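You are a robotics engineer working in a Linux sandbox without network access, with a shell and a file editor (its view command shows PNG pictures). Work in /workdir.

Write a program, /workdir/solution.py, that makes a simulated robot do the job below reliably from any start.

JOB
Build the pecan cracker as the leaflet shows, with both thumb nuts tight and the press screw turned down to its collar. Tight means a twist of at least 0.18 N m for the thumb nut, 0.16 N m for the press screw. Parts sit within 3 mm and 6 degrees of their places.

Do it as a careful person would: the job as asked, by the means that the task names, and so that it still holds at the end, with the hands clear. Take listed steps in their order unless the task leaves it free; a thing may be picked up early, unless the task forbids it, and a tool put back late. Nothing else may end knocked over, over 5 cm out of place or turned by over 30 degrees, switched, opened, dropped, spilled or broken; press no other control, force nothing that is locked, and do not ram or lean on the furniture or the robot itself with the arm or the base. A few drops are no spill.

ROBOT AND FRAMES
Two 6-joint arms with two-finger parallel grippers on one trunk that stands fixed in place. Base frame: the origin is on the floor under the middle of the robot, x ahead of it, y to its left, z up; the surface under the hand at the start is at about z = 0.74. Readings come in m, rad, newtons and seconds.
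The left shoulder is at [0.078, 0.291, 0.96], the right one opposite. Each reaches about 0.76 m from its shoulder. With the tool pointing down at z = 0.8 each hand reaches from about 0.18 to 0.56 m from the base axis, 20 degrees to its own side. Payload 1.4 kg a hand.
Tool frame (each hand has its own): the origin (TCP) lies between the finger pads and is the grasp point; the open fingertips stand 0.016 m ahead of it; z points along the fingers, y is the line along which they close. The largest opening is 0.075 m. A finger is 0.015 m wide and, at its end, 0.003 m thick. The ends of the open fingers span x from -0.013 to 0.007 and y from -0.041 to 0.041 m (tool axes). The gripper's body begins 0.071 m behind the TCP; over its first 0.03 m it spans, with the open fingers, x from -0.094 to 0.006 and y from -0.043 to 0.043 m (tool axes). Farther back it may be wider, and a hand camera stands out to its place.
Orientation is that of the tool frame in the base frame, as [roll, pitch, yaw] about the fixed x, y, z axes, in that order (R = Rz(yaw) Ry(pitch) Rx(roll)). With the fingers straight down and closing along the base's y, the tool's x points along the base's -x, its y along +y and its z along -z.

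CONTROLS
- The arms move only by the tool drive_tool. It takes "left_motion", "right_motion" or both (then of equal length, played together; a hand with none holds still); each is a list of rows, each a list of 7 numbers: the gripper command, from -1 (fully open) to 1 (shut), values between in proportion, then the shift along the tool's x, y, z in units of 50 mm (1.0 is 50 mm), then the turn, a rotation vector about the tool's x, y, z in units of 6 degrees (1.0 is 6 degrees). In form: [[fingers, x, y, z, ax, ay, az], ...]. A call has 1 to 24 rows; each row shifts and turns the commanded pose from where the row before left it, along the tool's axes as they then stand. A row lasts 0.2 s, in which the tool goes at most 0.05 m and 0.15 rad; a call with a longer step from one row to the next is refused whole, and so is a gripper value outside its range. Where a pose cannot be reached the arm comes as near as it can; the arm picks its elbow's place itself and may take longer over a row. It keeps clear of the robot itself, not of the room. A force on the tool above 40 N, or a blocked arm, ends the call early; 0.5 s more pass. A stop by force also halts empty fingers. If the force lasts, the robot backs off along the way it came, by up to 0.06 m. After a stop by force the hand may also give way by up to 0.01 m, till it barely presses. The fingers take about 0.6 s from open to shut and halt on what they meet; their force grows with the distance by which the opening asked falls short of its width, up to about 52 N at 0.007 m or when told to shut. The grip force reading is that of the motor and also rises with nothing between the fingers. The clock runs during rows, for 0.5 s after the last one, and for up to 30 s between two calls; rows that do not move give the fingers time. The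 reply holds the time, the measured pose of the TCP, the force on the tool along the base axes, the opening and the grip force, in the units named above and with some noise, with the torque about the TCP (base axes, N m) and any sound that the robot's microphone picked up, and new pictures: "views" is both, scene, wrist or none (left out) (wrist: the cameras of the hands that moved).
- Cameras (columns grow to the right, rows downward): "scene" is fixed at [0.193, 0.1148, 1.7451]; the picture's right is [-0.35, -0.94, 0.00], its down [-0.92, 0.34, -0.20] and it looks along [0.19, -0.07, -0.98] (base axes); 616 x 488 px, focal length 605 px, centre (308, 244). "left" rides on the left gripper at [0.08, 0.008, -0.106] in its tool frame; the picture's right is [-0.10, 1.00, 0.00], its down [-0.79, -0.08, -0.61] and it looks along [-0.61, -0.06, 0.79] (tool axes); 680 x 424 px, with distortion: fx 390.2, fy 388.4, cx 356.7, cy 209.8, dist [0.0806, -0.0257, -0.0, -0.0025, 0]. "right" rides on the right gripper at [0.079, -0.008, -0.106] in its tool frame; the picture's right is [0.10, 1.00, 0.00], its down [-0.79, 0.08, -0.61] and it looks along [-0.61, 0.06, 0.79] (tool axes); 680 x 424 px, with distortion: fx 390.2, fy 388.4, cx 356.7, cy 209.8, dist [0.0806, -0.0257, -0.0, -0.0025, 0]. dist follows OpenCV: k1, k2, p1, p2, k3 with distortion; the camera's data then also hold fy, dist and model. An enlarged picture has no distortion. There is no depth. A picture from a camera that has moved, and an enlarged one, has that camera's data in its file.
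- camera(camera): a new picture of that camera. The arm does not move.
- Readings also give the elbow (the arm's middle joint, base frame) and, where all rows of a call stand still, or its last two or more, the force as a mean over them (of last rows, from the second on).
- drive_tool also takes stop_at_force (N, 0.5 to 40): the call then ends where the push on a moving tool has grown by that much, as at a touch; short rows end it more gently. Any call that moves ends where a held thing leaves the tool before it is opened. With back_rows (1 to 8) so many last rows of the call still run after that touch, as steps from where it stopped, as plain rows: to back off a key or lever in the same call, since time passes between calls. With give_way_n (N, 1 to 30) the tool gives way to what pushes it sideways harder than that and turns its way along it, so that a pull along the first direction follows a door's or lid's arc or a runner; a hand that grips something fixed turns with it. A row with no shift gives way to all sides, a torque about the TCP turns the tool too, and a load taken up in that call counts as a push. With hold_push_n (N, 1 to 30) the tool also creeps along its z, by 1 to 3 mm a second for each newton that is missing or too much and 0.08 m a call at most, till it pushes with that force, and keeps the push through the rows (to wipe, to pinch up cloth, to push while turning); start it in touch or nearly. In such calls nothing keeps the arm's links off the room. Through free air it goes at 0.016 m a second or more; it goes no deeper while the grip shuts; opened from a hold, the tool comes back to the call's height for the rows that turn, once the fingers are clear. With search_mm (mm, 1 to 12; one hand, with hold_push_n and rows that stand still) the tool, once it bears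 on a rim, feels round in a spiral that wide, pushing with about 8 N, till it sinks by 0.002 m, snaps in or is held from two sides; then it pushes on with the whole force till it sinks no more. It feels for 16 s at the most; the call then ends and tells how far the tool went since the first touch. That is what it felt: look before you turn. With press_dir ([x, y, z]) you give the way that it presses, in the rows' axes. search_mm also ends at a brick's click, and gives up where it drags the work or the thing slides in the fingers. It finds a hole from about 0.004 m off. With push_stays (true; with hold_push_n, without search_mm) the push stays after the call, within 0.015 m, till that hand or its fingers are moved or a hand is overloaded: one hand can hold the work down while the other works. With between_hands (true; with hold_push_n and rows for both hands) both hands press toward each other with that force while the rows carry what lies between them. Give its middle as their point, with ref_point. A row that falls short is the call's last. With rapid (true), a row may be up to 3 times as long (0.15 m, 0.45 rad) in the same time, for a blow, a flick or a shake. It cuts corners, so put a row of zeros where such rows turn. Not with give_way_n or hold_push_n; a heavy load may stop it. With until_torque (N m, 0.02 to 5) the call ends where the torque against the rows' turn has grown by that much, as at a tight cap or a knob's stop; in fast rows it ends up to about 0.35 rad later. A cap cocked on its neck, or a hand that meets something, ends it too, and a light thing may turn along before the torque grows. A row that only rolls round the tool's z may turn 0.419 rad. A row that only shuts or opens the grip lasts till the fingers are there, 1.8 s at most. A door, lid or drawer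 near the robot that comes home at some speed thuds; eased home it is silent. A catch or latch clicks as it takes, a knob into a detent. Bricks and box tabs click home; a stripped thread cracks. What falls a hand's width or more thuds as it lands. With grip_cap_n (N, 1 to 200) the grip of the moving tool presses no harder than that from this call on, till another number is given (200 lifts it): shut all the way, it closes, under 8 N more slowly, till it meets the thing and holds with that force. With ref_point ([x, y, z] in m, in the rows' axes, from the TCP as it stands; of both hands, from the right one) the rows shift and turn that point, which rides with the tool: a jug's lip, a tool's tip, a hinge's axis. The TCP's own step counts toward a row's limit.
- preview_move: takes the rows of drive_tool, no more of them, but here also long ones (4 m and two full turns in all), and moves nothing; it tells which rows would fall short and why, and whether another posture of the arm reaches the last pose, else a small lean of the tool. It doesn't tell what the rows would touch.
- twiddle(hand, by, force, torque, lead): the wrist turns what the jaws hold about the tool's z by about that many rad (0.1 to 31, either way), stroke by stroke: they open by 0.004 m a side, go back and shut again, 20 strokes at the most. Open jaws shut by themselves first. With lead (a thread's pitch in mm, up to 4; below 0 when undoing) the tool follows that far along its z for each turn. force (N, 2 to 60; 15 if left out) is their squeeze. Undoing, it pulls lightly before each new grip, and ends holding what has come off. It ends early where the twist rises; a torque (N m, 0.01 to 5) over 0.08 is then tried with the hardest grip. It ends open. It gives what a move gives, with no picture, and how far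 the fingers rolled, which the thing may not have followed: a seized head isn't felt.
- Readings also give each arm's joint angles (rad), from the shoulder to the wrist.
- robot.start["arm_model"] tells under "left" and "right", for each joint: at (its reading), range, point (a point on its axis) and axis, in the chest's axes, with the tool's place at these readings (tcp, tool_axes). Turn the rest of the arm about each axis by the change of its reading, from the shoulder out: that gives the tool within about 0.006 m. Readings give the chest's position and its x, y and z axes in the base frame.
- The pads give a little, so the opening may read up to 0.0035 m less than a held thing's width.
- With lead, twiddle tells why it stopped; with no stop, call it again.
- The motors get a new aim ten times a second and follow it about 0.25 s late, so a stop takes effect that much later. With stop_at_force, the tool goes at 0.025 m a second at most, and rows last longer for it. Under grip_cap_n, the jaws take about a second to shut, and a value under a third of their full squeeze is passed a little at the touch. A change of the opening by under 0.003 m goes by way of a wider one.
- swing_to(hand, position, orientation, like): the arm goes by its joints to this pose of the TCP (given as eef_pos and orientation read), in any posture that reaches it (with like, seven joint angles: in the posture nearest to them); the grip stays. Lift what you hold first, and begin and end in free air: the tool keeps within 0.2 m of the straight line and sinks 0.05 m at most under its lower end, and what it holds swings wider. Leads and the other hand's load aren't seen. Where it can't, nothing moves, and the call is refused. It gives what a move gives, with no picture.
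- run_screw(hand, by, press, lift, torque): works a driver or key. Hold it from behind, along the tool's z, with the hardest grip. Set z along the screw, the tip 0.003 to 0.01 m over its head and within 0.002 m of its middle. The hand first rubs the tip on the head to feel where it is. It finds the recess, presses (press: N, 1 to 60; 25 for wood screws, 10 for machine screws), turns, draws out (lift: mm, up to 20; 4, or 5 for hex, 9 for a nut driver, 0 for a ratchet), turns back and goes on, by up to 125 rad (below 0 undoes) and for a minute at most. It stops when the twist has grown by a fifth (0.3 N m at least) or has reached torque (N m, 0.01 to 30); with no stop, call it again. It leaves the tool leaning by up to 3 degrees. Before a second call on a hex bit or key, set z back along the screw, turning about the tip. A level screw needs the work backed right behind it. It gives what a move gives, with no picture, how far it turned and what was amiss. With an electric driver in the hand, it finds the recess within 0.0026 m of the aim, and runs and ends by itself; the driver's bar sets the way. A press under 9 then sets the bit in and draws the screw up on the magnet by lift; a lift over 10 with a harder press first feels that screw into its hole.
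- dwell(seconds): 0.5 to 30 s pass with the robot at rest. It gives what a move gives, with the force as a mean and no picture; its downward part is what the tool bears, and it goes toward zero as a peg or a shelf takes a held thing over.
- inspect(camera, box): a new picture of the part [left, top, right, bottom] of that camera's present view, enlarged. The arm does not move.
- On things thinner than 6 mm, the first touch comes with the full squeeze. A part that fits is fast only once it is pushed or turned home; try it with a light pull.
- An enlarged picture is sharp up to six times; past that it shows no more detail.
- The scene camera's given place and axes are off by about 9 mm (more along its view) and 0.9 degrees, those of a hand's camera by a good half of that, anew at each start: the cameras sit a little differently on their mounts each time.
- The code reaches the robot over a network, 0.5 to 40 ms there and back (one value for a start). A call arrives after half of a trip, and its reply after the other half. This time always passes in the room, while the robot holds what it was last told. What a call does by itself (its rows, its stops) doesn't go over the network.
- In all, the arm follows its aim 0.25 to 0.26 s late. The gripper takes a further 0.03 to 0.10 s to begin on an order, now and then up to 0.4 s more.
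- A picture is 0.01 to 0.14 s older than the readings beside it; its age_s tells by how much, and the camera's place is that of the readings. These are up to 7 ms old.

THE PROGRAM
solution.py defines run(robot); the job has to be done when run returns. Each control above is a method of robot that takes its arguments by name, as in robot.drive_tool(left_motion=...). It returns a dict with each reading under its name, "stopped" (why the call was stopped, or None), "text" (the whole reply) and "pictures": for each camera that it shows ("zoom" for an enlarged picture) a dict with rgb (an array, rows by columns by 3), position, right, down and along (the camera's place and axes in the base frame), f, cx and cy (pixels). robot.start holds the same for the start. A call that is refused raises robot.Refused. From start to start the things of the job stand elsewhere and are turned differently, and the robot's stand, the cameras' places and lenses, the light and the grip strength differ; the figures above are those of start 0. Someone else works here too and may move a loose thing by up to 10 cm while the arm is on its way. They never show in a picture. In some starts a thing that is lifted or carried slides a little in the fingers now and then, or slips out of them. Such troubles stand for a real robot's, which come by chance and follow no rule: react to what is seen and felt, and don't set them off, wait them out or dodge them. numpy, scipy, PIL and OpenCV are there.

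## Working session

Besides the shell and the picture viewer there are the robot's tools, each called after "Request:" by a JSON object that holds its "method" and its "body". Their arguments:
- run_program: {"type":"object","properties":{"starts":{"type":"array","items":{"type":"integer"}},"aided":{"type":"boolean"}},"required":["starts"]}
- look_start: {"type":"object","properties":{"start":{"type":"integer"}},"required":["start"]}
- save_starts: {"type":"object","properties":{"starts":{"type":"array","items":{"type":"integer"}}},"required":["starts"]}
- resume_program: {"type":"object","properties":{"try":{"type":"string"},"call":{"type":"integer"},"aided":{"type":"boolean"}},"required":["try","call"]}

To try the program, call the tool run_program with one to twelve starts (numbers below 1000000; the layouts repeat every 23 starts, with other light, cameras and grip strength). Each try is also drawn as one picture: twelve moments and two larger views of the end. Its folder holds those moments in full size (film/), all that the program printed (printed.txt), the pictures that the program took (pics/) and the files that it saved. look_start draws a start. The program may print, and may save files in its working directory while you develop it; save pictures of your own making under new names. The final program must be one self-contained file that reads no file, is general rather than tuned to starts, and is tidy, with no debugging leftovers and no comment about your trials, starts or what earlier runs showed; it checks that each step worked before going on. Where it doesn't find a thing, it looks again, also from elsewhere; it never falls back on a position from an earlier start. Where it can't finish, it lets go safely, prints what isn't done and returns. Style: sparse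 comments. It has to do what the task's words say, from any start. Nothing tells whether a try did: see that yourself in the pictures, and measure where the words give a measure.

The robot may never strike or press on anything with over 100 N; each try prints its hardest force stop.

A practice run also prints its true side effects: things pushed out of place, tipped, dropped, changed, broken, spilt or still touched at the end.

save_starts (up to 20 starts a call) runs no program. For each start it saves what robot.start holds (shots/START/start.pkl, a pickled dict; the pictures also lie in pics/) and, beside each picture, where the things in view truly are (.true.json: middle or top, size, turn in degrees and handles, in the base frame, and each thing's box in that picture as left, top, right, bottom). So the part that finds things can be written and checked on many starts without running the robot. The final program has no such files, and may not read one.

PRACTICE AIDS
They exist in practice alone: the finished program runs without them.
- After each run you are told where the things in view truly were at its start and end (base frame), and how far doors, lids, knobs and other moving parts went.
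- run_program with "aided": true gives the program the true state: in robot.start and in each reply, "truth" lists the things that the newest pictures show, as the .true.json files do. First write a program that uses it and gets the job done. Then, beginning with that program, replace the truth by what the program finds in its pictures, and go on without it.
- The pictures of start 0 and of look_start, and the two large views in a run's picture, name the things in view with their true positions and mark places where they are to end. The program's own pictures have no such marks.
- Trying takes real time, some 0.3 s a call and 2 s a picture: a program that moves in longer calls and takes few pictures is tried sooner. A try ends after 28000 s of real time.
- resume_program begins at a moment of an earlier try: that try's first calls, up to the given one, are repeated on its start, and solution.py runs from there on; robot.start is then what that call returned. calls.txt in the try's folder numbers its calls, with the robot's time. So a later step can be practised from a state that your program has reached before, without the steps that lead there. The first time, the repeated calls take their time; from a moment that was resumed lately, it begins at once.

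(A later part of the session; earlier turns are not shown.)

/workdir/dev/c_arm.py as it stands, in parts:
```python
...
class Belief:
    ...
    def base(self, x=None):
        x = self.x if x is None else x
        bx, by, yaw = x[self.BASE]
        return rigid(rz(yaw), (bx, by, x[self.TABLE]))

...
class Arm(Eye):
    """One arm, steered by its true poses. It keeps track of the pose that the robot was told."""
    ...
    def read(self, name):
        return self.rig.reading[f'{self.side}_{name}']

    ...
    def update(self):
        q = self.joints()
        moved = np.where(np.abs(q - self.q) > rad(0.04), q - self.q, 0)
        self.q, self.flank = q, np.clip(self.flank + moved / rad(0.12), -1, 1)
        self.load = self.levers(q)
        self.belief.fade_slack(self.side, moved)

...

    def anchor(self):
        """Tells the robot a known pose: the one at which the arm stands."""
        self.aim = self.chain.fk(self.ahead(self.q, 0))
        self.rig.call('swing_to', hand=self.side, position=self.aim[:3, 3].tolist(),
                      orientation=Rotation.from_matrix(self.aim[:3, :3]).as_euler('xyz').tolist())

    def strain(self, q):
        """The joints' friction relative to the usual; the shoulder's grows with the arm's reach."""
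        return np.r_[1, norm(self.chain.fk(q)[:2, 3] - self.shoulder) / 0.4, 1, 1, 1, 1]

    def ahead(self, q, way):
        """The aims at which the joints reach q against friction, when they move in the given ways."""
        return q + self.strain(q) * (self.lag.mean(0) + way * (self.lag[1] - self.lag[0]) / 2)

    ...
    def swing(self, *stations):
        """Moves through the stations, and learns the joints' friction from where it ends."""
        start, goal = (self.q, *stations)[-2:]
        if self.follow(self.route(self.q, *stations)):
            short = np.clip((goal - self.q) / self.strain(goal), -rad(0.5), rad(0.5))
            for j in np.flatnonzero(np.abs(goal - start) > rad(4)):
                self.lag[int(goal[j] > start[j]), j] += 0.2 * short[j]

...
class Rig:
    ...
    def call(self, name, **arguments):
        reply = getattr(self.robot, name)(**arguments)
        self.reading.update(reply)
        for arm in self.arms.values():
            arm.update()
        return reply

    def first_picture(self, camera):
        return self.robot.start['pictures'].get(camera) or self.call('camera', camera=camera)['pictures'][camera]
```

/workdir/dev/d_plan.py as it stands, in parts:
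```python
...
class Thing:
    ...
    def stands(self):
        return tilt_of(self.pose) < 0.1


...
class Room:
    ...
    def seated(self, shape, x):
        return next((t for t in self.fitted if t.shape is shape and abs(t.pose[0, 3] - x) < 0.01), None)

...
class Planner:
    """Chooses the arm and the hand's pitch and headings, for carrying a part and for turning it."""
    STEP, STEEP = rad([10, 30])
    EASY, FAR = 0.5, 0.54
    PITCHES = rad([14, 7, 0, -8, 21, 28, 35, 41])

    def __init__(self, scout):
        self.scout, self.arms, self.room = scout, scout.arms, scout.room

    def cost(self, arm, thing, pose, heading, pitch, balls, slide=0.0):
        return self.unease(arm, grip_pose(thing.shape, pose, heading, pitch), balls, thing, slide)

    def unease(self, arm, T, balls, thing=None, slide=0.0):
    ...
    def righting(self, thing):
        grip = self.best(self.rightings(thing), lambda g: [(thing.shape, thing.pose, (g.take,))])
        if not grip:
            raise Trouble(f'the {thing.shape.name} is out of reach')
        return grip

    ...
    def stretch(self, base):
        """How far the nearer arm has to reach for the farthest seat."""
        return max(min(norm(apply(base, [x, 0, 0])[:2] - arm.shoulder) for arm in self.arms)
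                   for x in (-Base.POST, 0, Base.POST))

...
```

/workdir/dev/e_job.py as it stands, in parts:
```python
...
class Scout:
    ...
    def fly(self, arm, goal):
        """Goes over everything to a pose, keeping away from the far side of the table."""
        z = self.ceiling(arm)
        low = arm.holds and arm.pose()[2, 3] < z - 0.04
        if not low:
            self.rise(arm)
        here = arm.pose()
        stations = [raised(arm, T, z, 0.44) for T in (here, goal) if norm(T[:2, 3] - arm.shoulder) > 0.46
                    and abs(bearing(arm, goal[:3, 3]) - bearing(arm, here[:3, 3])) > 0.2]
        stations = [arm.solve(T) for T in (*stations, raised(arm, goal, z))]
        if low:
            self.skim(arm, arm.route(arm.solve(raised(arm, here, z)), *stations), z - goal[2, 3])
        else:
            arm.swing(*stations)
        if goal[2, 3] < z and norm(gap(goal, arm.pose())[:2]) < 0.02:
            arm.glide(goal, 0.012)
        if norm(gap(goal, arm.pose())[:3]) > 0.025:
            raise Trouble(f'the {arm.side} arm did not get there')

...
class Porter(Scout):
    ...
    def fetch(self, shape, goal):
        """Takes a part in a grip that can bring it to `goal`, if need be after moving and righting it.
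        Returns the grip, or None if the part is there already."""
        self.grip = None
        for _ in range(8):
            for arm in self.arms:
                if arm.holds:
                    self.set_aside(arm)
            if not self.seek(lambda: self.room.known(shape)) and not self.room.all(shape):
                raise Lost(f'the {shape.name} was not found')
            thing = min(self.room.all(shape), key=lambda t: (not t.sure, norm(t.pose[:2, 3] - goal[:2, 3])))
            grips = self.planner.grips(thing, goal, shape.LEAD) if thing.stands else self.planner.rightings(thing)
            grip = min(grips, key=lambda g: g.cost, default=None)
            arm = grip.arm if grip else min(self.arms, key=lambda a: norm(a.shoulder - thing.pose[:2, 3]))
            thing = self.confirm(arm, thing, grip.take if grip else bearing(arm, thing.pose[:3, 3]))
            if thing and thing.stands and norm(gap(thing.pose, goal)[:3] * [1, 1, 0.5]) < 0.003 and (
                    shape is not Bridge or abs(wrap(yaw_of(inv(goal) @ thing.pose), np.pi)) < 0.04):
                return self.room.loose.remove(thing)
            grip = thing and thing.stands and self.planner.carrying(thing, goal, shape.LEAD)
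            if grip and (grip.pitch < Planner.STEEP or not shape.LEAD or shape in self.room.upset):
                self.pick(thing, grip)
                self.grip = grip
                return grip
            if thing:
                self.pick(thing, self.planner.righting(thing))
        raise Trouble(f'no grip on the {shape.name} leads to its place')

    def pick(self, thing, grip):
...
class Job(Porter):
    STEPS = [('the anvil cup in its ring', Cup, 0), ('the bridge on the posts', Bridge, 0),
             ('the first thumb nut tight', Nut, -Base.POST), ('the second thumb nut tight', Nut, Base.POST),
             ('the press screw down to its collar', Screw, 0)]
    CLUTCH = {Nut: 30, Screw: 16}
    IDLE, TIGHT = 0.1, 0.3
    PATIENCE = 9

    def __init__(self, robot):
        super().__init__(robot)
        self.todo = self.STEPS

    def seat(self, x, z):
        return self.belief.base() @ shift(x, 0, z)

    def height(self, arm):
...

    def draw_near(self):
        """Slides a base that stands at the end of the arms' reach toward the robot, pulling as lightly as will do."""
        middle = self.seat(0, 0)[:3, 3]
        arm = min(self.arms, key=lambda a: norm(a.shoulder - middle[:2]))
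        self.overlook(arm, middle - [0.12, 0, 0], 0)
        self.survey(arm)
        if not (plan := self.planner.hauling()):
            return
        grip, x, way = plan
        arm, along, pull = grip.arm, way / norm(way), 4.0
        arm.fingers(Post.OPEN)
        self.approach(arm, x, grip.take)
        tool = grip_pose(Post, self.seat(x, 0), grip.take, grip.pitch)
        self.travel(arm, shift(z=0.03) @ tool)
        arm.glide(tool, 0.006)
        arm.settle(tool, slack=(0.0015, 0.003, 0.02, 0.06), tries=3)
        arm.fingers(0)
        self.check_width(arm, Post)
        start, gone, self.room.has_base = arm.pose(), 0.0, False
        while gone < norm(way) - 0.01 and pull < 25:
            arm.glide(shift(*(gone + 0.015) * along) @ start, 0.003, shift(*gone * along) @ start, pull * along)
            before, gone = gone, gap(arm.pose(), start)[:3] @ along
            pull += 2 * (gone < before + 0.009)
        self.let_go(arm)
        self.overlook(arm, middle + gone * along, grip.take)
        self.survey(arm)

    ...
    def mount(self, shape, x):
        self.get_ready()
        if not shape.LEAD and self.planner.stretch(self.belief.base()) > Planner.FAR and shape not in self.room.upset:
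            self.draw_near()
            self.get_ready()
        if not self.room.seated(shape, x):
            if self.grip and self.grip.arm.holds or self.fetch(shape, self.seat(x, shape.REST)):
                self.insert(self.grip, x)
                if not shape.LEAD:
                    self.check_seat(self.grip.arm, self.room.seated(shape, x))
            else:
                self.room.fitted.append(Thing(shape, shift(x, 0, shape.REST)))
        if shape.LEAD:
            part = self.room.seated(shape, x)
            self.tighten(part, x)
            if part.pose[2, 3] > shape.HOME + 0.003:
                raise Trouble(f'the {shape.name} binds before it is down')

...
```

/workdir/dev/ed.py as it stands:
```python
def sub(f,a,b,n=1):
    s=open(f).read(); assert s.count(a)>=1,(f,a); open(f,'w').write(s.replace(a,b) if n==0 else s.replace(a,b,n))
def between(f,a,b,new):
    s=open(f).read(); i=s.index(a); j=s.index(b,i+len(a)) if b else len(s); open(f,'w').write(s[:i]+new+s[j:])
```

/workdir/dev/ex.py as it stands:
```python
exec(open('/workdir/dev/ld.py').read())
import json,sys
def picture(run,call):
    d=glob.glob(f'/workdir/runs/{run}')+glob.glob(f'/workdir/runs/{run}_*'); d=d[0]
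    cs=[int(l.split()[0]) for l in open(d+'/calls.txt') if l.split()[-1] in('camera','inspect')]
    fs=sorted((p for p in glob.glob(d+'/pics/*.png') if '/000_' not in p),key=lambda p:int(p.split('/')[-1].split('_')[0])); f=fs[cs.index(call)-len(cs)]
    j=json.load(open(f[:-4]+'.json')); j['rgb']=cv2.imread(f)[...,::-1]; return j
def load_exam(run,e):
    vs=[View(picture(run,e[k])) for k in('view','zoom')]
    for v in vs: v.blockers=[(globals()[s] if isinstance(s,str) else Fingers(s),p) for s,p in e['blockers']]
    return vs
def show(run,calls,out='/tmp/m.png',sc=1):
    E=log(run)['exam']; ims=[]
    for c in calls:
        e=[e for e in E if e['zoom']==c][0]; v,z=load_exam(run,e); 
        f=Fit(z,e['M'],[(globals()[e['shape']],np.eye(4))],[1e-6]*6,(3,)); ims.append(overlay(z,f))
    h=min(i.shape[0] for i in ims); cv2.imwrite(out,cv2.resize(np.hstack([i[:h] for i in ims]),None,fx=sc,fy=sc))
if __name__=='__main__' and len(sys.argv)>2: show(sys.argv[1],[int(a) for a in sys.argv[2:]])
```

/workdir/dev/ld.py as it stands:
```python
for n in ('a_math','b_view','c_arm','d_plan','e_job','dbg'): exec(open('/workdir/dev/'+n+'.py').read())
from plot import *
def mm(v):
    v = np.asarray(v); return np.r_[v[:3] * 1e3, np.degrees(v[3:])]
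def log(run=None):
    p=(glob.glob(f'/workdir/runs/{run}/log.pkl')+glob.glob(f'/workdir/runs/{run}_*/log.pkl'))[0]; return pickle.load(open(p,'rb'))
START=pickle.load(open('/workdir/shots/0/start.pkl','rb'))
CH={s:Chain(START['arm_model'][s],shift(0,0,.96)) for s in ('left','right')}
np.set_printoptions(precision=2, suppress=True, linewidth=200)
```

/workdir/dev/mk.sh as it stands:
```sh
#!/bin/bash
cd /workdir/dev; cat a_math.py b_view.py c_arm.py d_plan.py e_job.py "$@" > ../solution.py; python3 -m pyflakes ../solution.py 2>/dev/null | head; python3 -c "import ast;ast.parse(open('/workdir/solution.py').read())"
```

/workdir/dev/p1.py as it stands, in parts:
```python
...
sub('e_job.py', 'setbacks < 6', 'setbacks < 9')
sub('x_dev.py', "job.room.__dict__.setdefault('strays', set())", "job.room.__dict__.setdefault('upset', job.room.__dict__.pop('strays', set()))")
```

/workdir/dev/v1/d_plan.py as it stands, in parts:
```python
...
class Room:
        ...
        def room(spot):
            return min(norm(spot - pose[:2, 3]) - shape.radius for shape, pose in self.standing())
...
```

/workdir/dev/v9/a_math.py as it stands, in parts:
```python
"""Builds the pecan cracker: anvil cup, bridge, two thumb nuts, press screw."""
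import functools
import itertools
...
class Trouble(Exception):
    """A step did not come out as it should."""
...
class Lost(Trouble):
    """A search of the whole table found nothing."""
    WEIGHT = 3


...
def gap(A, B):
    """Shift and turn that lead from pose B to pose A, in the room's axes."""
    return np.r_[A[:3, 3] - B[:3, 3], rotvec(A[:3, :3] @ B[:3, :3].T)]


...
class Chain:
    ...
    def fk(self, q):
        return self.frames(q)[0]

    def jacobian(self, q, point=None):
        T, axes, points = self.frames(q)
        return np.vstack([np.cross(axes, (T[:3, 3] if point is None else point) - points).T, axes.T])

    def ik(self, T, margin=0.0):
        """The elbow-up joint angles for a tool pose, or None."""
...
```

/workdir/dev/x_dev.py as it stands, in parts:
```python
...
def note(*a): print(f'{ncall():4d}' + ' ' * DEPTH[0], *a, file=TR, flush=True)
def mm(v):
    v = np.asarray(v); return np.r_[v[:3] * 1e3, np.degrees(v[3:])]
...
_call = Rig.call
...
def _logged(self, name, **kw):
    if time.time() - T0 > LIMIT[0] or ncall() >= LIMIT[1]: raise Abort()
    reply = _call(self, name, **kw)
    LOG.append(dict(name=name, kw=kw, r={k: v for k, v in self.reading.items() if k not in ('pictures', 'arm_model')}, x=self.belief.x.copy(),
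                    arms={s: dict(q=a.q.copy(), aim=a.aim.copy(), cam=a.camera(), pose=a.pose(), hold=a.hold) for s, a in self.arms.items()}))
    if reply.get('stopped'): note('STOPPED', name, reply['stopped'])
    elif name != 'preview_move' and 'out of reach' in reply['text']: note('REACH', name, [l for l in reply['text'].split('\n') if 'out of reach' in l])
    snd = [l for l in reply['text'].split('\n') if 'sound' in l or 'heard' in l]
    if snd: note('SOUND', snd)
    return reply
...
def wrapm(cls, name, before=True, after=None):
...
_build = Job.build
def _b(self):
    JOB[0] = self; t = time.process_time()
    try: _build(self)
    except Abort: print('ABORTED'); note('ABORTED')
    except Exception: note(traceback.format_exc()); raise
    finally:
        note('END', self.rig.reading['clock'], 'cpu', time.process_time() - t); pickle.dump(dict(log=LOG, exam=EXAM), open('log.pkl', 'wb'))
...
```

```bash
cd /workdir/dev; cat > t61.py <<'E'
exec(open('/workdir/dev/ex.py').read().split("if __name__")[0])
L=log('043_start17')['log']; side='left'
for c in (1724,1725,1726,1727,1728,1729,1736,1737,1738,1739,1740):
    e=L[c-1]; A=L[c]['arms'][side]; q=e['arms'][side]['q']; a=CH[side].ik(A['aim'],-1)
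    print(c,e['name'],len(e['kw'].get('left_motion',[])),e['r']['clock'],np.degrees(q),None if a is None else np.degrees(a-q),mm(gap(A['aim'],CH[side].fk(q))),e['r']['left_contact_force'],e['arms'][side]['pose'][:3,3]*1e3)
print([l for l in L[1726]['r']['text'].split('\n') if not l.startswith(('left_','right_','chest'))])
import collections
# how far the arms end from their aims after free flights, against what friction explains
for run in ('043_start16','043_start17','043_start18','043_start19','042_start14','042_start15'):
    L=log(run)['log']; out=[]
    for c in range(2,len(L)-1):
        e=L[c-1]
        if e['name']=='camera' and e['kw']['camera']!='scene':
            s=e['kw']['camera']; A=e['arms'][s]; a=CH[s].ik(A['aim'],-1)
            if a is None: continue
            tau=CH[s].jacobian(A['q']).T@np.r_[e['r'][s+'_contact_force'],e['r'][s+'_torque']]
            d=np.degrees(a-A['q']+tau/Arm.STIFFNESS); out.append((c,s[0],d))
    D=np.array([o[2] for o in out]); print(run,np.median(D,0),D.std(0))
    print('   ',' '.join(f'{c}{s}' for c,s,d in out if np.abs(d-np.median(D,0)).max()>1.3)[:400])
E
python3 t61.py
```

```text
1724 drive_tool 24 2848.9 [31.38 32.07 81.81 48.4  88.16  3.31] [ 1.64  0.9  -2.85  3.1   1.03  2.64] [-6.19 -9.78  5.66  0.81  0.91  1.19] [-6.0, 4.8, -1.6] [441.33  65.49 898.28]
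1725 drive_tool 9 2851.2 [31.65 51.39 49.49 61.46 88.3   3.47] [ 1.41  2.03 -4.43  3.72  0.91  2.52] [-6.85 -9.62  2.48  0.84  1.09  1.27] [-9.8, 7.1, -2.4] [499.38  27.68 895.35]
1726 camera 0 2851.2 [31.65 51.39 49.49 61.46 88.3   3.47] [ 1.41  2.03 -4.43  3.72  0.91  2.52] [-6.85 -9.62  2.48  0.84  1.09  1.27] [-9.8, 7.1, -2.4] [499.38  27.68 895.35]
1727 drive_tool 3 2852.6 [30.31 51.62 49.17 62.53 87.8   2.37] [ 0.53  2.09 -4.63  3.96 -0.68  1.25] [-4.8  -5.94  3.07 -0.11  1.78  0.48] [-10.3, 6.7, -3.0] [501.26  37.42 894.38]
1728 drive_tool 6 2854.3 [31.69 45.29 49.21 62.68 87.93  3.01] [ 0.77 -2.21 -0.05  1.64 -0.11  0.19] [-9.41 -2.56 17.53 -0.48 -0.43 -0.64] [-0.1, 0.9, -2.6] [498.92  27.11 947.61]
1729 swing_to 0 2855.1 [31.96 45.23 49.21 63.17 87.81  3.08] [ 0.5  -2.15 -0.05  1.15  0.01  0.12] [-6.18 -1.27 17.43 -0.59 -0.87 -0.38] [5.7, -2.7, -0.6] [495.95  26.09 947.68]
1736 drive_tool 24 2878.2 [32.37 31.79 79.85 50.48 87.76  3.99] [ 0.65  1.16 -0.99  1.02 -0.4   0.67] [-4.18 -5.19 -4.1   0.16  1.34 -0.13] [-5.7, 4.7, -2.0] [437.73  57.56 908.8 ]
1737 drive_tool 9 2880.6 [32.57 51.7  46.69 63.89 87.77  4.14] [ 0.5   1.69 -1.73  1.29 -0.3   0.77] [-3.69 -4.52 -6.6   0.27  1.36  0.15] [-9.9, 7.1, -1.9] [494.65  19.39 905.23]
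1738 camera 0 2880.6 [32.57 51.7  46.69 63.89 87.77  4.14] [ 0.5   1.69 -1.73  1.29 -0.3   0.77] [-3.69 -4.52 -6.6   0.27  1.36  0.15] [-9.9, 7.1, -1.9] [494.65  19.39 905.23]
1739 drive_tool 6 2882.4 [30.65 46.58 48.11 64.3  88.23  5.16] [ 0.77 -2.18 -0.07  1.54 -0.11  0.19] [-8.81 -3.09 17.49 -0.51 -0.51 -0.64] [9.0, -5.9, 3.4] [498.83  33.47 940.66]
1740 swing_to 0 2883.2 [31.   46.51 48.11 64.84 88.11  5.14] [ 0.42 -2.11 -0.07  1.    0.01  0.2 ] [-5.04 -1.28 17.3  -0.66 -0.97 -0.22] [4.9, -1.3, -0.2] [496.79  34.35 940.83]
['clock: 2852.6', "left joints allow a turn about the tool's z of: [2.094, -2.094]"]
043_start16 [-0.    0.49  0.27 -0.08  0.02  0.01] [0.31 1.62 0.67 8.62 0.92 0.97]
    13l 15l 17l 19l 24l 27l 29l 31l 34r 36r 38r 40r 42r 44r 46r 48r 52l 59l 62l 69l 70l 80l 82l 90l 93l 109l 128l 129l 133l 135l 137l 142l 149l 156r 163r 177r 178r 182r 184r 186r 188r 203r 206r 216r 276r 311r 335r 352l 365l 377l 378l 382l 384l 386l 392l 406l 490l 499l 508l 529r 534r 540r 552l 559l 572l 573l 577l 579l 581l 599l 602l 657l 681l 704l 716l
043_start17 [0.12 0.74 0.26 0.55 0.23 0.01] [0.6  1.4  0.71 7.41 0.82 0.8 ]
    15r 17r 19r 21r 25r 29r 32r 34r 40l 42l 44l 46l 49l 51l 53l 55l 60r 67r 70r 79r 80r 84r 86r 88r 92r 105r 108r 113l 120l 123l 133l 134l 138l 140l 142l 148l 154l 163l 164l 168l 170l 172l 184l 193l 199r 207r 210r 218r 219r 223r 225r 227r 233r 248r 252r 259r 278r 314r 359r 371r 382r 389l 397r 401r 404r 410r 425l 433r 437r 441r 446r 451r 463r 470r 473r 480r 485r 499l 508r 524r 542l 550r 554r 564r 569r 
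043_start18 [-0.04  0.03 -0.04 -0.79  0.22 -0.07] [0.42 1.64 0.72 7.71 1.05 1.08]
    12l 14l 16l 18l 22l 25l 28l 30l 36r 38r 40r 42r 44r 46r 48r 50r 53r 72r 73r 78r 80r 82r 86r 98r 110l 127l 152l 173l 174l 178l 180l 182l 185l 196l 202r 228r 229r 243r 249r 259r 260r 274r 276r 292r 408r 414r 421r 436r 437r 441r 443r 445r 451r 455r 465r 466r 470r 472r 474r 476r 490l 493l 504l 554l 603l 619r 644r 645r 650r 652r 654r 660r 675l 687l 752l 787l 823l 840l 850l
043_start19 [-0.1   0.19  0.07 -0.23 -0.21 -0.21] [0.26 1.73 0.89 9.48 0.94 1.1 ]
    13r 15r 17r 19r 21r 25r 29r 31r 35l 37l 39l 41l 45l 47l 51l 53l 62l 64l 66l 68l 71l 73l 76l 79l 85r 97r 106r 107r 111r 120r 128r 132l 139l 143l 153l 154l 158l 160l 162l 168l 174l 186l 191r 199r 202r 213r 214r 218r 220r 222r 228r 244r 254r 284r 315r 340r 362r 370r 374r 385r 386r 390r 392r 394r 398r 400r 413r 416r 425r 473r 495r 525r 553r 565r 578r 585r 598r 599r 603r 605r 607r 622r 625r 633r 723r 7
042_start14 [-0.07 -0.03 -0.13 -0.68 -0.11 -0.12] [0.24 1.18 0.71 5.86 0.97 0.82]
    14r 16r 18r 20r 24r 27r 31r 33r 38l 40l 42l 44l 46l 48l 50l 52l 58r 80r 81r 88r 90r 93r 109r 115l 126l 135l 136l 141l 143l 145l 151l 155l 174l 184l 196l 197l 201l 203l 205l 209l 225l 237l 271l 300l 341l 348r 355r 370r 371r 376r 384r 402r 481r 511r 531r 537r 555r 556r 560r 566r 582r 592r 621r 722r
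042_start15 [ 0.13 -0.21 -0.12 -0.95 -0.02  0.1 ] [0.36 1.41 0.75 7.44 0.98 0.97]
    10l 11l 14r 16r 18r 20r 23r 26r 31r 34l 36l 38l 40l 43l 45l 48l 50l 54l 61l 65l 74l 75l 81l 83l 89l 95l 105l 109l 119l 128l 129l 133l 135l 137l 141l 147l 156l 163r 174r 184r 185r 189r 191r 193r 212r 288r 320r 336r 350r 356l 363l 381l 382l 386l 419l 451l 497l 520l 532l 545l 554l 561l 563l 565l 569l 571l 573l 575l 578r 582r 589r 592r 602r 603r 607r 609r 611r 615r 630r 633r 640r 738r 853r
```

```bash
cd /workdir/dev; python3 - <<'E'
exec(open('/workdir/dev/ed.py').read())
sub('a_math.py','import functools','import contextlib\nimport functools')
sub('a_math.py','A search of the whole table found nothing.','A long search came to nothing.')
between('c_arm.py','    def anchor(self','    def strain(self','''    def anchor(self):
        """Tells the robot a known pose: the one at which the arm stands."""
        aim = self.chain.fk(self.ahead(self.q, 0))
        with contextlib.suppress(self.rig.robot.Refused):
            self.rig.call('swing_to', hand=self.side, position=aim[:3, 3].tolist(), like=list(self.read('joint angles')),
                          orientation=Rotation.from_matrix(aim[:3, :3]).as_euler('xyz').tolist())
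            self.aim = aim

''')
sub('c_arm.py','''            arm.update()
        return reply''','''            arm.update()
            if reply['stopped']:
                arm.aim = arm.chain.fk(arm.q)
        return reply''')
sub('e_job.py','''            arm.swing(*stations)
''','''            arm.swing(*stations)
        arm.anchor()
''')
sub('e_job.py','''        self.grip = None
        for _ in range(8):''','''        self.grip, moves = None, 0
        for _ in range(8):''')
sub('e_job.py','''            if thing:
                self.pick(thing, self.planner.righting(thing))
        raise Trouble(f'no grip''','''            moves += bool(thing and thing.stands)
            if moves > 1:
                break
            if thing:
                self.pick(thing, self.planner.righting(thing))
        raise Lost(f'no grip''')
sub('e_job.py','''        self.todo = self.STEPS
''','''        self.todo, self.hauls = self.STEPS, 0
''')
sub('e_job.py','''        if not shape.LEAD and self.planner.stretch(self.belief.base()) > Planner.FAR and shape not in self.room.upset:
            self.draw_near()''','''        if not shape.LEAD and self.too_far():
            self.hauls += 1
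            self.draw_near()''')
sub('e_job.py','''    def draw_near(self):''','''    def too_far(self):
        far = self.planner.stretch(self.belief.base()) > self.FAR + 0.025 * bool(self.hauls)
        return far and self.hauls < 3 and not self.room.seated(Bridge, 0) and not any(arm.holds for arm in self.arms)

    def draw_near(self):''')
sub('e_job.py','''    PATIENCE = 9
''','''    FAR, PATIENCE = 0.55, 9
''')
sub('d_plan.py','''    EASY, FAR = 0.5, 0.54
''','''    EASY = 0.5
''')
sub('x_dev.py','''    reply = _call(self, name, **kw)
''','''    try: reply = _call(self, name, **kw)
    except self.robot.Refused as e: note('REFUSED', name, e); raise
''')
sub('x_dev.py',"def _b(self):","wrapm(Job, 'mount', False, lambda j, r, *a: [note('lags', x.side, np.degrees(x.lag).ravel()) for x in j.arms])\ndef _b(self):")
E
./mk.sh x_dev.py; grep -h STOPPED ../runs/0[34]*/trace.txt | sed -E 's/^ *[0-9]+ +//; s/row [0-9]+//; s/(left|right) hand//' | sort | uniq -c
```

```text
      9 STOPPED drive_tool stopped in  (): it sank and bears again, or is held from two sides; the commanded pose is now the measured one
      1 STOPPED drive_tool stopped in  (): the force on the tool passed its limit at 53 N (the readings are from after the stop); the commanded pose is now the measured one
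     17 STOPPED drive_tool stopped in  (): the held thing left the tool; the commanded pose is now the measured one
     75 STOPPED drive_tool stopped in  (): the torque grew by the amount asked; the commanded pose is now the measured one
```

```bash
cd /workdir/dev && cat mk.sh && wc -l a_math.py b_view.py c_arm.py d_plan.py e_job.py x_dev.py && ./mk.sh x_dev.py && wc ../solution.py
```

```text
#!/bin/bash
cd /workdir/dev; cat a_math.py b_view.py c_arm.py d_plan.py e_job.py "$@" > ../solution.py; python3 -m pyflakes ../solution.py 2>/dev/null | head; python3 -c "import ast;ast.parse(open('/workdir/solution.py').read())"
   162 a_math.py
   581 b_view.py
   386 c_arm.py
   395 d_plan.py
   642 e_job.py
   127 x_dev.py
  2293 total
  2293  13941 110315 ../solution.py
```

```bash
cd /workdir/dev && cat c_arm.py
```

```text
# ---------------------------------------------------------------- what the pictures have told

class Belief:
    """A Kalman filter for the errors of joints and camera mounts, and for the base's place."""
    FIRST = {'left': 0, 'right': 33, 'scene': 66}
    BASE, TABLE = slice(72, 75), 75
    FLEX = rad([0, 3, 1, 7, 7, 0])
    PLAY = rad([0.14, 0.04, 0.0, 0.0, 0.08, 0.06])
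    SLACK = rad([0.07, 0.05, 0.05, 0.06, 0.06, 0.05])

    def __init__(self):
        arm = np.r_[[0.006] * 3, rad([0.7] * 3), rad([0.8, 1, 1, 2, 2, 3]), self.SLACK, self.SLACK, self.FLEX / 2,
                    0.002, 0.002, 0.003]
        self.doubt = np.r_[arm, arm, 0.009, 0.009, 0.015, rad([0.9] * 3), 0.02, 0.02, 0.15, 0.002]
        self.x, self.P = np.zeros(len(self.doubt)), np.diag(self.doubt ** 2)
        self.x[self.TABLE] = 0.74

    def part(self, camera, k, x=None):
        """Block k of a camera's errors: mount, joint offsets, gear play, passing slack, flex, root."""
        first = self.FIRST[camera] + 6 * k
        return (self.x if x is None else x)[first:first + 6]

    @property
    def table(self):
        return self.x[self.TABLE]

    def base(self, x=None):
        x = self.x if x is None else x
        bx, by, yaw = x[self.BASE]
        return rigid(rz(yaw), (bx, by, x[self.TABLE]))

    def reset(self, at, values):
        self.x[at], self.P[at], self.P[:, at] = values, 0, 0
        self.P[at, at] = np.diag(self.doubt[at] ** 2)

    def forget(self, side):
        self.reset(slice(self.FIRST[side], self.FIRST[side] + 33), 0)

    def place_base(self, pose):
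        """Forgets where the base was, and takes a rough new place that is turned the same way round."""
        yaw = self.x[self.BASE][2]
        self.reset(self.BASE, (*pose[:2, 3], yaw + wrap(yaw_of(pose) - yaw, np.pi)))

    def jostle(self):
        """The base stands loose, so work on it may shift it a little."""
        self.P[self.BASE, self.BASE] += np.diag([0.0007, 0.0007, 0.007]) ** 2

    def fade_slack(self, side, moved):
        first = self.FIRST[side] + 18
        at, keep = slice(first, first + 6), np.exp(-np.abs(moved) / rad(1.0))
        self.x[at] *= keep
        self.P[at] *= keep[:, None]
        self.P[:, at] *= keep
        self.P[at, at] += np.diag((1 - keep ** 2) * self.SLACK ** 2)

    def slopes(self, f, x):
        y = f(x)
        return y, np.stack([(f(x + 1e-6 * e) - y) / 1e-6 for e in np.eye(len(x))], 1)

    def spread(self, f):
        H = self.slopes(f, self.x)[1]
        return H @ self.P @ H.T

    def learn(self, residual, noise, gate=np.inf):
        """Takes in one observation, unless it is too surprising."""
        x = self.x
        for _ in range(3):
            r, H = self.slopes(residual, x)
            r += H @ (self.x - x)
            S = H @ self.P @ H.T + noise
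            K = np.linalg.solve(S, H @ self.P).T
            x, before = self.x - K @ r, x
            if np.abs(x - before).max() < 0.003:
                break
        if r @ np.linalg.solve(S, r) > gate:
            return False
        A = np.eye(len(x)) - K @ H
        self.x, self.P = x, A @ self.P @ A.T + K @ noise @ K.T
        return True


# ---------------------------------------------------------------- cameras and arms

class Eye:
    """The fixed camera over the table."""
    ERROR = 0.025

    def __init__(self, rig, side):
        self.rig, self.side, self.belief = rig, side, rig.belief
        self.mount = View(rig.first_picture(side)).stated

    def lens(self, x=None):
        return self.mount @ twist(self.belief.part(self.side, 0, x))

    def camera(self, x=None):
        return self.lens(x)

    def carried(self):
        return []

    def blockers(self, known):
        """What may hide things from this camera, in its frame; `known` are shapes placed in the room."""
        back = inv(self.camera())
        return [(shape, back @ pose) for shape, pose in [*known, *self.carried()]]

    def view(self, known=()):
        view = View(self.rig.call('camera', camera=self.side)['pictures'][self.side])
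        view.blockers = self.blockers(known)
        return view

    def zoom(self, view, shape, M):
        """An enlarged picture of a shape whose pose is given in the camera's frame."""
        point, radius = apply(M, shape.height / 2 * UP), max(1.3 * shape.radius + 0.006, 0.65 * shape.height)
        half = np.array([view.w / view.h, 1]) * np.clip(view.f[0] * radius / point[2], view.h / 11, view.h / 2.4)
        middle = np.clip(view.project(point), half, [view.w, view.h] - half)
        corners = [int(v) for v in np.r_[middle - half, middle + half]]
        zoom = View(self.rig.call('inspect', camera=self.side, box=corners)['pictures']['zoom'])
        zoom.blockers = view.blockers
        return zoom


class Arm(Eye):
    """One arm, steered by its true poses. It keeps track of the pose that the robot was told."""
    ERROR = 0.008
    OPENING, STRAIGHT = 0.075, 0.4
    FRICTION = rad([0.45, 1.55, 0.95, 0.8, 0.8, 0.8])
    LAG = np.array([-FRICTION, FRICTION]) - rad([0, 0.3, 0.13, 0, 0, 0])
    SCATTER = rad([0.12, 0.2, 0.3, 0.23, 0.12, 0.14])
    STIFFNESS = np.array([80, 80, 80, 10, 10, 10])
    SUBSETS = [np.flatnonzero([k >> j & 1 for j in range(6)]) for k in range(1, 64)]

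    def __init__(self, rig, side):
        super().__init__(rig, side)
        start = rig.reading
        self.chain = Chain(start['arm_model'][side], rigid(np.array(start['chest axes']).T, start['chest position']))
        self.shoulder = self.chain.points[0, :2]
        self.q, self.flank, self.grip = self.joints(), np.zeros(6), -1.0
        self.aim, self.load = self.chain.fk(self.q), self.levers(self.q)
        self.mount, self.lag, self.shove = inv(self.aim) @ self.mount, self.LAG.copy(), np.full((2, 6), 0.85)
        self.holds, self.hold, self.parked = None, np.eye(4), False

    def read(self, name):
        return self.rig.reading[f'{self.side}_{name}']

    @property
    def width(self):
        return self.read('gripper_width')

    def joints(self):
        """The joint readings, refined by the finer reading of the tool's place."""
        q = np.array(self.read('joint angles'))[Chain.JOINTS]
        T = rigid(Rotation.from_euler('xyz', self.read('orientation')).as_matrix(), self.read('eef_pos'))
        w = 1 / np.array([5e-5] * 3 + [4e-4] * 3)
        A = np.vstack([self.chain.jacobian(q) * w[:, None], np.eye(6) / 6e-4])
        return q + np.linalg.lstsq(A, np.r_[gap(T, self.chain.fk(q)) * w, np.zeros(6)], rcond=None)[0]

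    def update(self):
        q = self.joints()
        moved = np.where(np.abs(q - self.q) > rad(0.04), q - self.q, 0)
        self.q, self.flank = q, np.clip(self.flank + moved / rad(0.12), -1, 1)
        self.load = self.levers(q)
        self.belief.fade_slack(self.side, moved)

    def levers(self, q):
        """By how much the hand's weight has a longer lever on each joint than usual."""
        T, axes, points = self.chain.frames(q)
        d = apply(T, [-0.044, 0, -0.12]) - points
        return axes[:, 1] * d[:, 0] - axes[:, 0] * d[:, 1] - [0, 0.4, 0.3, 0.04, 0, 0]

    def offsets(self, levers, x=None):
        return self.belief.part(self.side, 1, x) + (Belief.FLEX + self.belief.part(self.side, 4, x)) * levers

    def true_joints(self, x=None):
        play, slack = (self.belief.part(self.side, k, x) for k in (2, 3))
        return self.q + self.offsets(self.load, x) - (Belief.PLAY + play) * self.flank + slack

    def pose(self, x=None):
        return shift(*self.belief.part(self.side, 5, x)[:3]) @ self.chain.fk(self.true_joints(x))

    def camera(self, x=None):
        return self.pose(x) @ self.lens(x)

    def carried(self):
        return [(Fingers(self.width), self.pose())] + [(self.holds, self.pose() @ self.hold)] * bool(self.holds)

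    def expected(self, q):
        """Where the tool would truly be at some joint readings."""
        return shift(*self.belief.part(self.side, 5)[:3]) @ self.chain.fk(q + self.offsets(self.levers(q)))

    def solve(self, T, margin=0.05):
        """The joint readings at which the tool is truly at T, or None."""
        q = self.chain.ik(shift(*-self.belief.part(self.side, 5)[:3]) @ T)
        if q is None:
            return None
        q = q - self.offsets(self.levers(q))
        low, high = self.chain.limits.T
        return q if np.all((q > low + margin) & (q < high - margin)) and q[2] > self.STRAIGHT + margin else None

    def row(self, step):
        return [float(v) for v in (self.grip, *step[:3] / 0.05, *step[3:] / rad(6))]

    def drive(self, rows, **options):
        return self.rig.call('drive_tool', **{f'{self.side}_motion': rows}, **options)

    def send(self, aims, **stops):
        """Plays joint aims, one row each where the step allows it. Tells whether they were played to the end."""
        rows, poses, T, self.parked = [], [], self.aim, False
        for q in aims:
            whole = untwist(inv(T) @ self.chain.fk(q))
            n = math.ceil(max(norm(whole[:3]) / 0.049, norm(whole[3:]) / 0.149, 1e-6))
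            for k in range(n):
                step = np.r_[rot(-whole[3:] * k / n) @ whole[:3], whole[3:]] / n
                T = T @ twist(step)
                rows.append(self.row(step))
                poses.append(T)
        for i in range(0, len(rows), 24):
            reply = self.drive(rows[i:i + 24], **stops)
            self.aim = poses[i:i + 24][-1]
            if reply['stopped'] or 'out of reach' in reply['text']:
                self.anchor()
                if 'left the tool' in reply['text']:
                    self.holds = None
                if reply['stopped'] and not (stops and 'torque' in reply['stopped']):
                    raise Trouble(f"the {self.side} arm was {reply['stopped']}")
                return False
        return True

    def passes(self, stations):
        """Whether the robot would let the arm go by these joint positions."""
        rows, T, q = [], self.aim, self.q
        for goal in stations:
            for s in np.arange(1, 9) / 8:
                U = self.chain.fk(self.ahead(q + (goal - q) * s, np.sign(goal - q)))
                rows.append(self.row(untwist(inv(T) @ U)))
                T = U
            q = goal
        return 'every row is in reach' in self.rig.call('preview_move', **{f'{self.side}_motion': rows})['text']

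    def anchor(self):
        """Tells the robot a known pose: the one at which the arm stands."""
        aim = self.chain.fk(self.ahead(self.q, 0))
        with contextlib.suppress(self.rig.robot.Refused):
            self.rig.call('swing_to', hand=self.side, position=aim[:3, 3].tolist(), like=list(self.read('joint angles')),
                          orientation=Rotation.from_matrix(aim[:3, :3]).as_euler('xyz').tolist())
            self.aim = aim

    def strain(self, q):
        """The joints' friction relative to the usual; the shoulder's grows with the arm's reach."""
        return np.r_[1, norm(self.chain.fk(q)[:2, 3] - self.shoulder) / 0.4, 1, 1, 1, 1]

    def ahead(self, q, way):
        """The aims at which the joints reach q against friction, when they move in the given ways."""
        return q + self.strain(q) * (self.lag.mean(0) + way * (self.lag[1] - self.lag[0]) / 2)

    def follow(self, path, force=(0, 0, 0), **stops):
        """Runs along joint positions, leading each joint by its friction and by the force that is wanted."""
        aims, behind, band = [], self.q, rad(0.15)
        for q in path:
            behind = np.clip(behind, q - band, q + band)
            way, bend = (q - behind) / band, force @ self.chain.jacobian(q)[:3] / self.STIFFNESS
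            if not aims:
                aims.append(self.ahead(self.q, 0.6 * way) + bend)
            aims.append(self.ahead(q, way) + bend)
        return self.send(aims + aims[-1:], **stops)

    def trace(self, poses, force=(0, 0, 0), **stops):
        path = [self.solve(T, 0.01) for T in poses]
        if any(q is None for q in path):
            raise Trouble(f'the way is out of reach of the {self.side} arm')
        return self.follow(path, force, **stops)

    def glide(self, goal, step=0.02, start=None, force=(0, 0, 0)):
        """Moves the tool in a straight line."""
        start = self.pose() if start is None else start
        way = gap(goal, start)
        n = math.ceil(max(norm(way[:3]) / step, norm(way[3:]) / min(0.12, 8 * step), 1))
        self.trace([rigid(rot(way[3:] * s) @ start[:3, :3], start[:3, 3] + way[:3] * s)
                    for s in np.arange(1, n + 1) / n], force)

    def route(self, *stations):
        """The joints' way from station to station, without sagging between them."""
        path = []
        for start, goal in zip(stations, stations[1:]):
            n = math.ceil(np.abs((goal - start) / [0.08, 0.08, 0.1, 0.1, 0.1, 0.1]).max()) + 3
            low, high = (self.chain.fk(q)[2, 3] for q in (start, goal))
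            for s in (1 - np.cos(np.pi * np.arange(1, n + 1) / n)) / 2:
                q = start + (goal - start) * s
                q[1] += max(low + (high - low) * s - self.chain.fk(q)[2, 3], 0) / self.chain.jacobian(q)[2, 1]
                path.append(q)
        return path

    def swing(self, *stations):
        """Moves through the stations, and learns the joints' friction from where it ends."""
        start, goal = (self.q, *stations)[-2:]
        if self.follow(self.route(self.q, *stations)):
            short = np.clip((goal - self.q) / self.strain(goal), -rad(0.5), rad(0.5))
            for j in np.flatnonzero(np.abs(goal - start) > rad(4)):
                self.lag[int(goal[j] > start[j]), j] += 0.2 * short[j]

    def nudge(self, change):
        """A small step of some joints; the aim shakes so that they do not stick."""
        way, q = np.sign(change), self.q
        which = (way > 0).astype(int), np.arange(6)
        push = way * self.shove[which]
        shaken = [self.ahead(q + change, k * push) for k in (1.3, 0.7, 1.3, 0.7, 0.7)]
        if not self.send([self.ahead(q, 0.7 * push), *shaken]):
            return False
        moved = (self.q - q) * way
        more = 0.6 * (np.abs(change) - moved) / self.FRICTION + 0.1 * (moved < np.minimum(rad(0.1), np.abs(change) / 2))
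        self.shove[which] = np.clip(self.shove[which] + np.clip(more, -0.3, 0.4), 0.4, 1.7)
        return True

    def settle(self, goal, point=(0, 0, 0), slack=(0.0005, 0.001, 0.012, 0.012), tries=8):
        """Brings a point of the tool to its place, within a slack across, in height, in tilt and in turn."""
        across, height, tilt, turn = slack
        self.shove += 0.2 * (0.85 - self.shove)
        for left in range(tries, -1, -1):
            here = self.pose() @ shift(*point)
            J = self.chain.jacobian(self.true_joints(), here[:3, 3])
            W = np.eye(6)
            W[:2, 2] = -J[:2, 1] / J[2, 1]
            W /= np.array([across, across, height, tilt, tilt, turn])[:, None]
            miss, J = W @ gap(goal @ shift(*point), here), W @ J
            if norm(miss) < 1.2 or not left:
                return norm(miss)
            options = []
            for joints in self.SUBSETS:
                change = np.zeros(6)
                change[joints] = np.linalg.lstsq(J[:, joints], miss, rcond=None)[0]
                scatter = np.sum((J * self.SCATTER)[:, joints] ** 2)
                options.append((np.sum((miss - J @ change) ** 2) + 0.35 * scatter, change))
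            cost, change = min(options, key=lambda o: o[0])
            if cost > 0.7 * miss @ miss:
                return norm(miss)
            taken_up = (Belief.PLAY + self.belief.part(self.side, 2)) * (np.sign(change) - self.flank)
            if not self.nudge(np.where(change != 0, change + taken_up, 0)):
                return norm(miss)

    def hover(self, goal, height):
        """The pose from which the shoulder alone lowers the tool to `goal`."""
        way = self.chain.jacobian(self.true_joints(), goal[:3, 3])[:, 1]
        way *= height / way[2]
        return rigid(rot(way[3:]) @ goal[:3, :3], goal[:3, 3] + way[:3])

    def sink(self, by):
        change = np.eye(6)[1] * -by / self.chain.jacobian(self.q)[2, 1]
        self.follow([self.q + change * s for s in np.arange(1, 6) / 5])

    def feel_way_in(self):
        """Lets the robot press down and feel round, for a part that has caught on an edge."""
        self.anchor()
        self.drive([self.row(np.zeros(6))] * 4, hold_push_n=10, search_mm=3, press_dir=(-self.pose()[2, :3]).tolist())
        self.anchor()

    def fingers(self, width, force=200):
        self.grip = float(np.clip(1 - 2 * width / self.OPENING, -1, 1))
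        reply = self.drive([self.row(np.zeros(6))] * (2 if width else 4), grip_cap_n=force)
        if reply['stopped'] or 'out of reach' in reply['text']:
            self.anchor()

    def learn_fingers(self, views):
        def expected(x=None):
            return views[0].project(apply(inv(self.lens(x)), Fingers.tips(self.width)))
        tips = fingertips(views, expected())
        return tips is not None and self.belief.learn(lambda x: (expected(x) - tips).ravel(), 0.4 * np.eye(4), 25)


class Rig:
    def __init__(self, robot):
        self.robot, self.reading, self.belief = robot, dict(robot.start), Belief()
        self.arms = {}
        self.scene = Eye(self, 'scene')
        self.arms = {side: Arm(self, side) for side in ('left', 'right')}

    def call(self, name, **arguments):
        reply = getattr(self.robot, name)(**arguments)
        self.reading.update(reply)
        for arm in self.arms.values():
            arm.update()
            if reply['stopped']:
                arm.aim = arm.chain.fk(arm.q)
        return reply

    def first_picture(self, camera):
        return self.robot.start['pictures'].get(camera) or self.call('camera', camera=camera)['pictures'][camera]
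```

Request:
{"method": "run_program", "body": {"starts": [40,20,21,22]}}

```text
start 40: the program ran to its end; ended at 1713 s after 1054 calls; force stops 0; side effects: none; picture: runs/045_start40/film.png
truly, at the start (base frame, m): cracker base middle [0.55, -0.009, 0.798], turned -167.0 degrees; anvil cup middle [0.425, 0.119, 0.753], turned -55.0 degrees; cracker bridge middle [0.517, 0.382, 0.752], turned -11.0 degrees; thumb nut middle [0.309, -0.033, 0.748], turned 169.0 degrees; thumb nut middle [0.322, 0.058, 0.748], turned 14.0 degrees; press screw middle [0.538, 0.117, 0.777], turned 175.0 degrees; oak block middle [0.505, -0.14, 0.76], turned -90.0 degrees
truly, at the end (base frame, m): cracker base middle [0.446, -0.015, 0.798], turned -166.0 degrees; anvil cup middle [0.446, -0.015, 0.771], turned -132.0 degrees; cracker bridge middle [0.446, -0.015, 0.843], turned -166.0 degrees; thumb nut middle [0.388, -0.03, 0.855], turned 136.0 degrees; thumb nut middle [0.504, 0.0, 0.855], turned 64.0 degrees; press screw middle [0.446, -0.015, 0.857], turned -127.0 degrees
Setback: the left arm was stopped in row 2 (left hand): the held thing left the tool; the commanded pose is now the measured one
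Setback: the left arm was stopped in row 8 (left hand): the held thing left the tool; the commanded pose is now the measured one

start 20: the program ran to its end; ended at 1335 s after 781 calls; force stops 0; side effects: none; picture: runs/045_start20/film.png
truly, at the start (base frame, m): cracker base middle [0.485, 0.108, 0.798], turned -178.0 degrees; anvil cup middle [0.3, -0.017, 0.753], turned 11.0 degrees; cracker bridge middle [0.338, 0.331, 0.752], turned -34.0 degrees; thumb nut middle [0.25, 0.17, 0.748], turned 85.0 degrees; thumb nut middle [0.31, 0.143, 0.748], turned 126.0 degrees; press screw middle [0.359, -0.159, 0.777], turned -87.0 degrees; oak block middle [0.455, -0.19, 0.76], turned -90.0 degrees
truly, at the end (base frame, m): cracker base middle [0.485, 0.107, 0.798], turned -179.0 degrees; anvil cup middle [0.485, 0.108, 0.771], turned -10.0 degrees; cracker bridge middle [0.485, 0.107, 0.843], turned 2.0 degrees; thumb nut middle [0.545, 0.109, 0.855], turned -171.0 degrees; thumb nut middle [0.425, 0.106, 0.855], turned -119.0 degrees; press screw middle [0.485, 0.107, 0.857], turned 17.0 degrees; oak block middle [0.455, -0.19, 0.76], turned -90.0 degrees; berry sprig middle [0.538, 0.706, 0.786], turned -90.0 degrees
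Setback: the bridge is not where it was

start 21: the program ran to its end; ended at 1356 s after 786 calls; force stops 0; side effects: none; picture: runs/045_start21/film.png
truly, at the start (base frame, m): cracker base middle [0.339, -0.026, 0.798], turned -37.0 degrees; anvil cup middle [0.524, 0.254, 0.753], turned -160.0 degrees; cracker bridge middle [0.335, 0.261, 0.752], turned 8.0 degrees; thumb nut middle [0.445, 0.138, 0.748], turned 89.0 degrees; thumb nut middle [0.511, -0.079, 0.748], turned -57.0 degrees; press screw middle [0.534, 0.035, 0.777], turned -47.0 degrees; oak block middle [0.455, -0.24, 0.76], turned -90.0 degrees; berry sprig middle [0.538, 0.656, 0.786], turned -90.0 degrees; gilded pecan sprig middle [0.612, 0.656, 0.786], turned -90.0 degrees
truly, at the end (base frame, m): cracker base middle [0.339, -0.026, 0.798], turned -37.0 degrees; anvil cup middle [0.338, -0.026, 0.771], turned 136.0 degrees; cracker bridge middle [0.339, -0.026, 0.843], turned -37.0 degrees; thumb nut middle [0.386, -0.063, 0.855], turned 80.0 degrees; thumb nut middle [0.291, 0.01, 0.855], turned -5.0 degrees; press screw middle [0.339, -0.026, 0.857], turned 1.0 degrees; oak block middle [0.455, -0.24, 0.76], turned -90.0 degrees; berry sprig middle [0.538, 0.656, 0.786], turned -90.0 degrees
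Setback: the bridge does not slide home
Setback: the bridge does not slide home
Setback: the thumb nut is not where it was

start 22: the program ran to its end; ended at 1359 s after 850 calls; force stops 0; side effects: none; picture: runs/045_start22/film.png
truly, at the start (base frame, m): cracker base middle [0.407, 0.231, 0.798], turned 2.0 degrees; anvil cup middle [0.578, 0.285, 0.753], turned -92.0 degrees; cracker bridge middle [0.561, 0.441, 0.752], turned 134.0 degrees; thumb nut middle [0.478, 0.031, 0.748], turned 123.0 degrees; thumb nut middle [0.564, -0.018, 0.748], turned 95.0 degrees; press screw middle [0.369, -0.163, 0.777], turned 64.0 degrees; oak block middle [0.555, -0.09, 0.76], turned -90.0 degrees
truly, at the end (base frame, m): cracker base middle [0.407, 0.231, 0.798], turned 2.0 degrees; anvil cup middle [0.406, 0.231, 0.771], turned -82.0 degrees; cracker bridge middle [0.406, 0.231, 0.843], turned 2.0 degrees; thumb nut middle [0.347, 0.229, 0.855], turned -158.0 degrees; thumb nut middle [0.467, 0.233, 0.855], turned -142.0 degrees; press screw middle [0.406, 0.231, 0.857], turned -130.0 degrees
```

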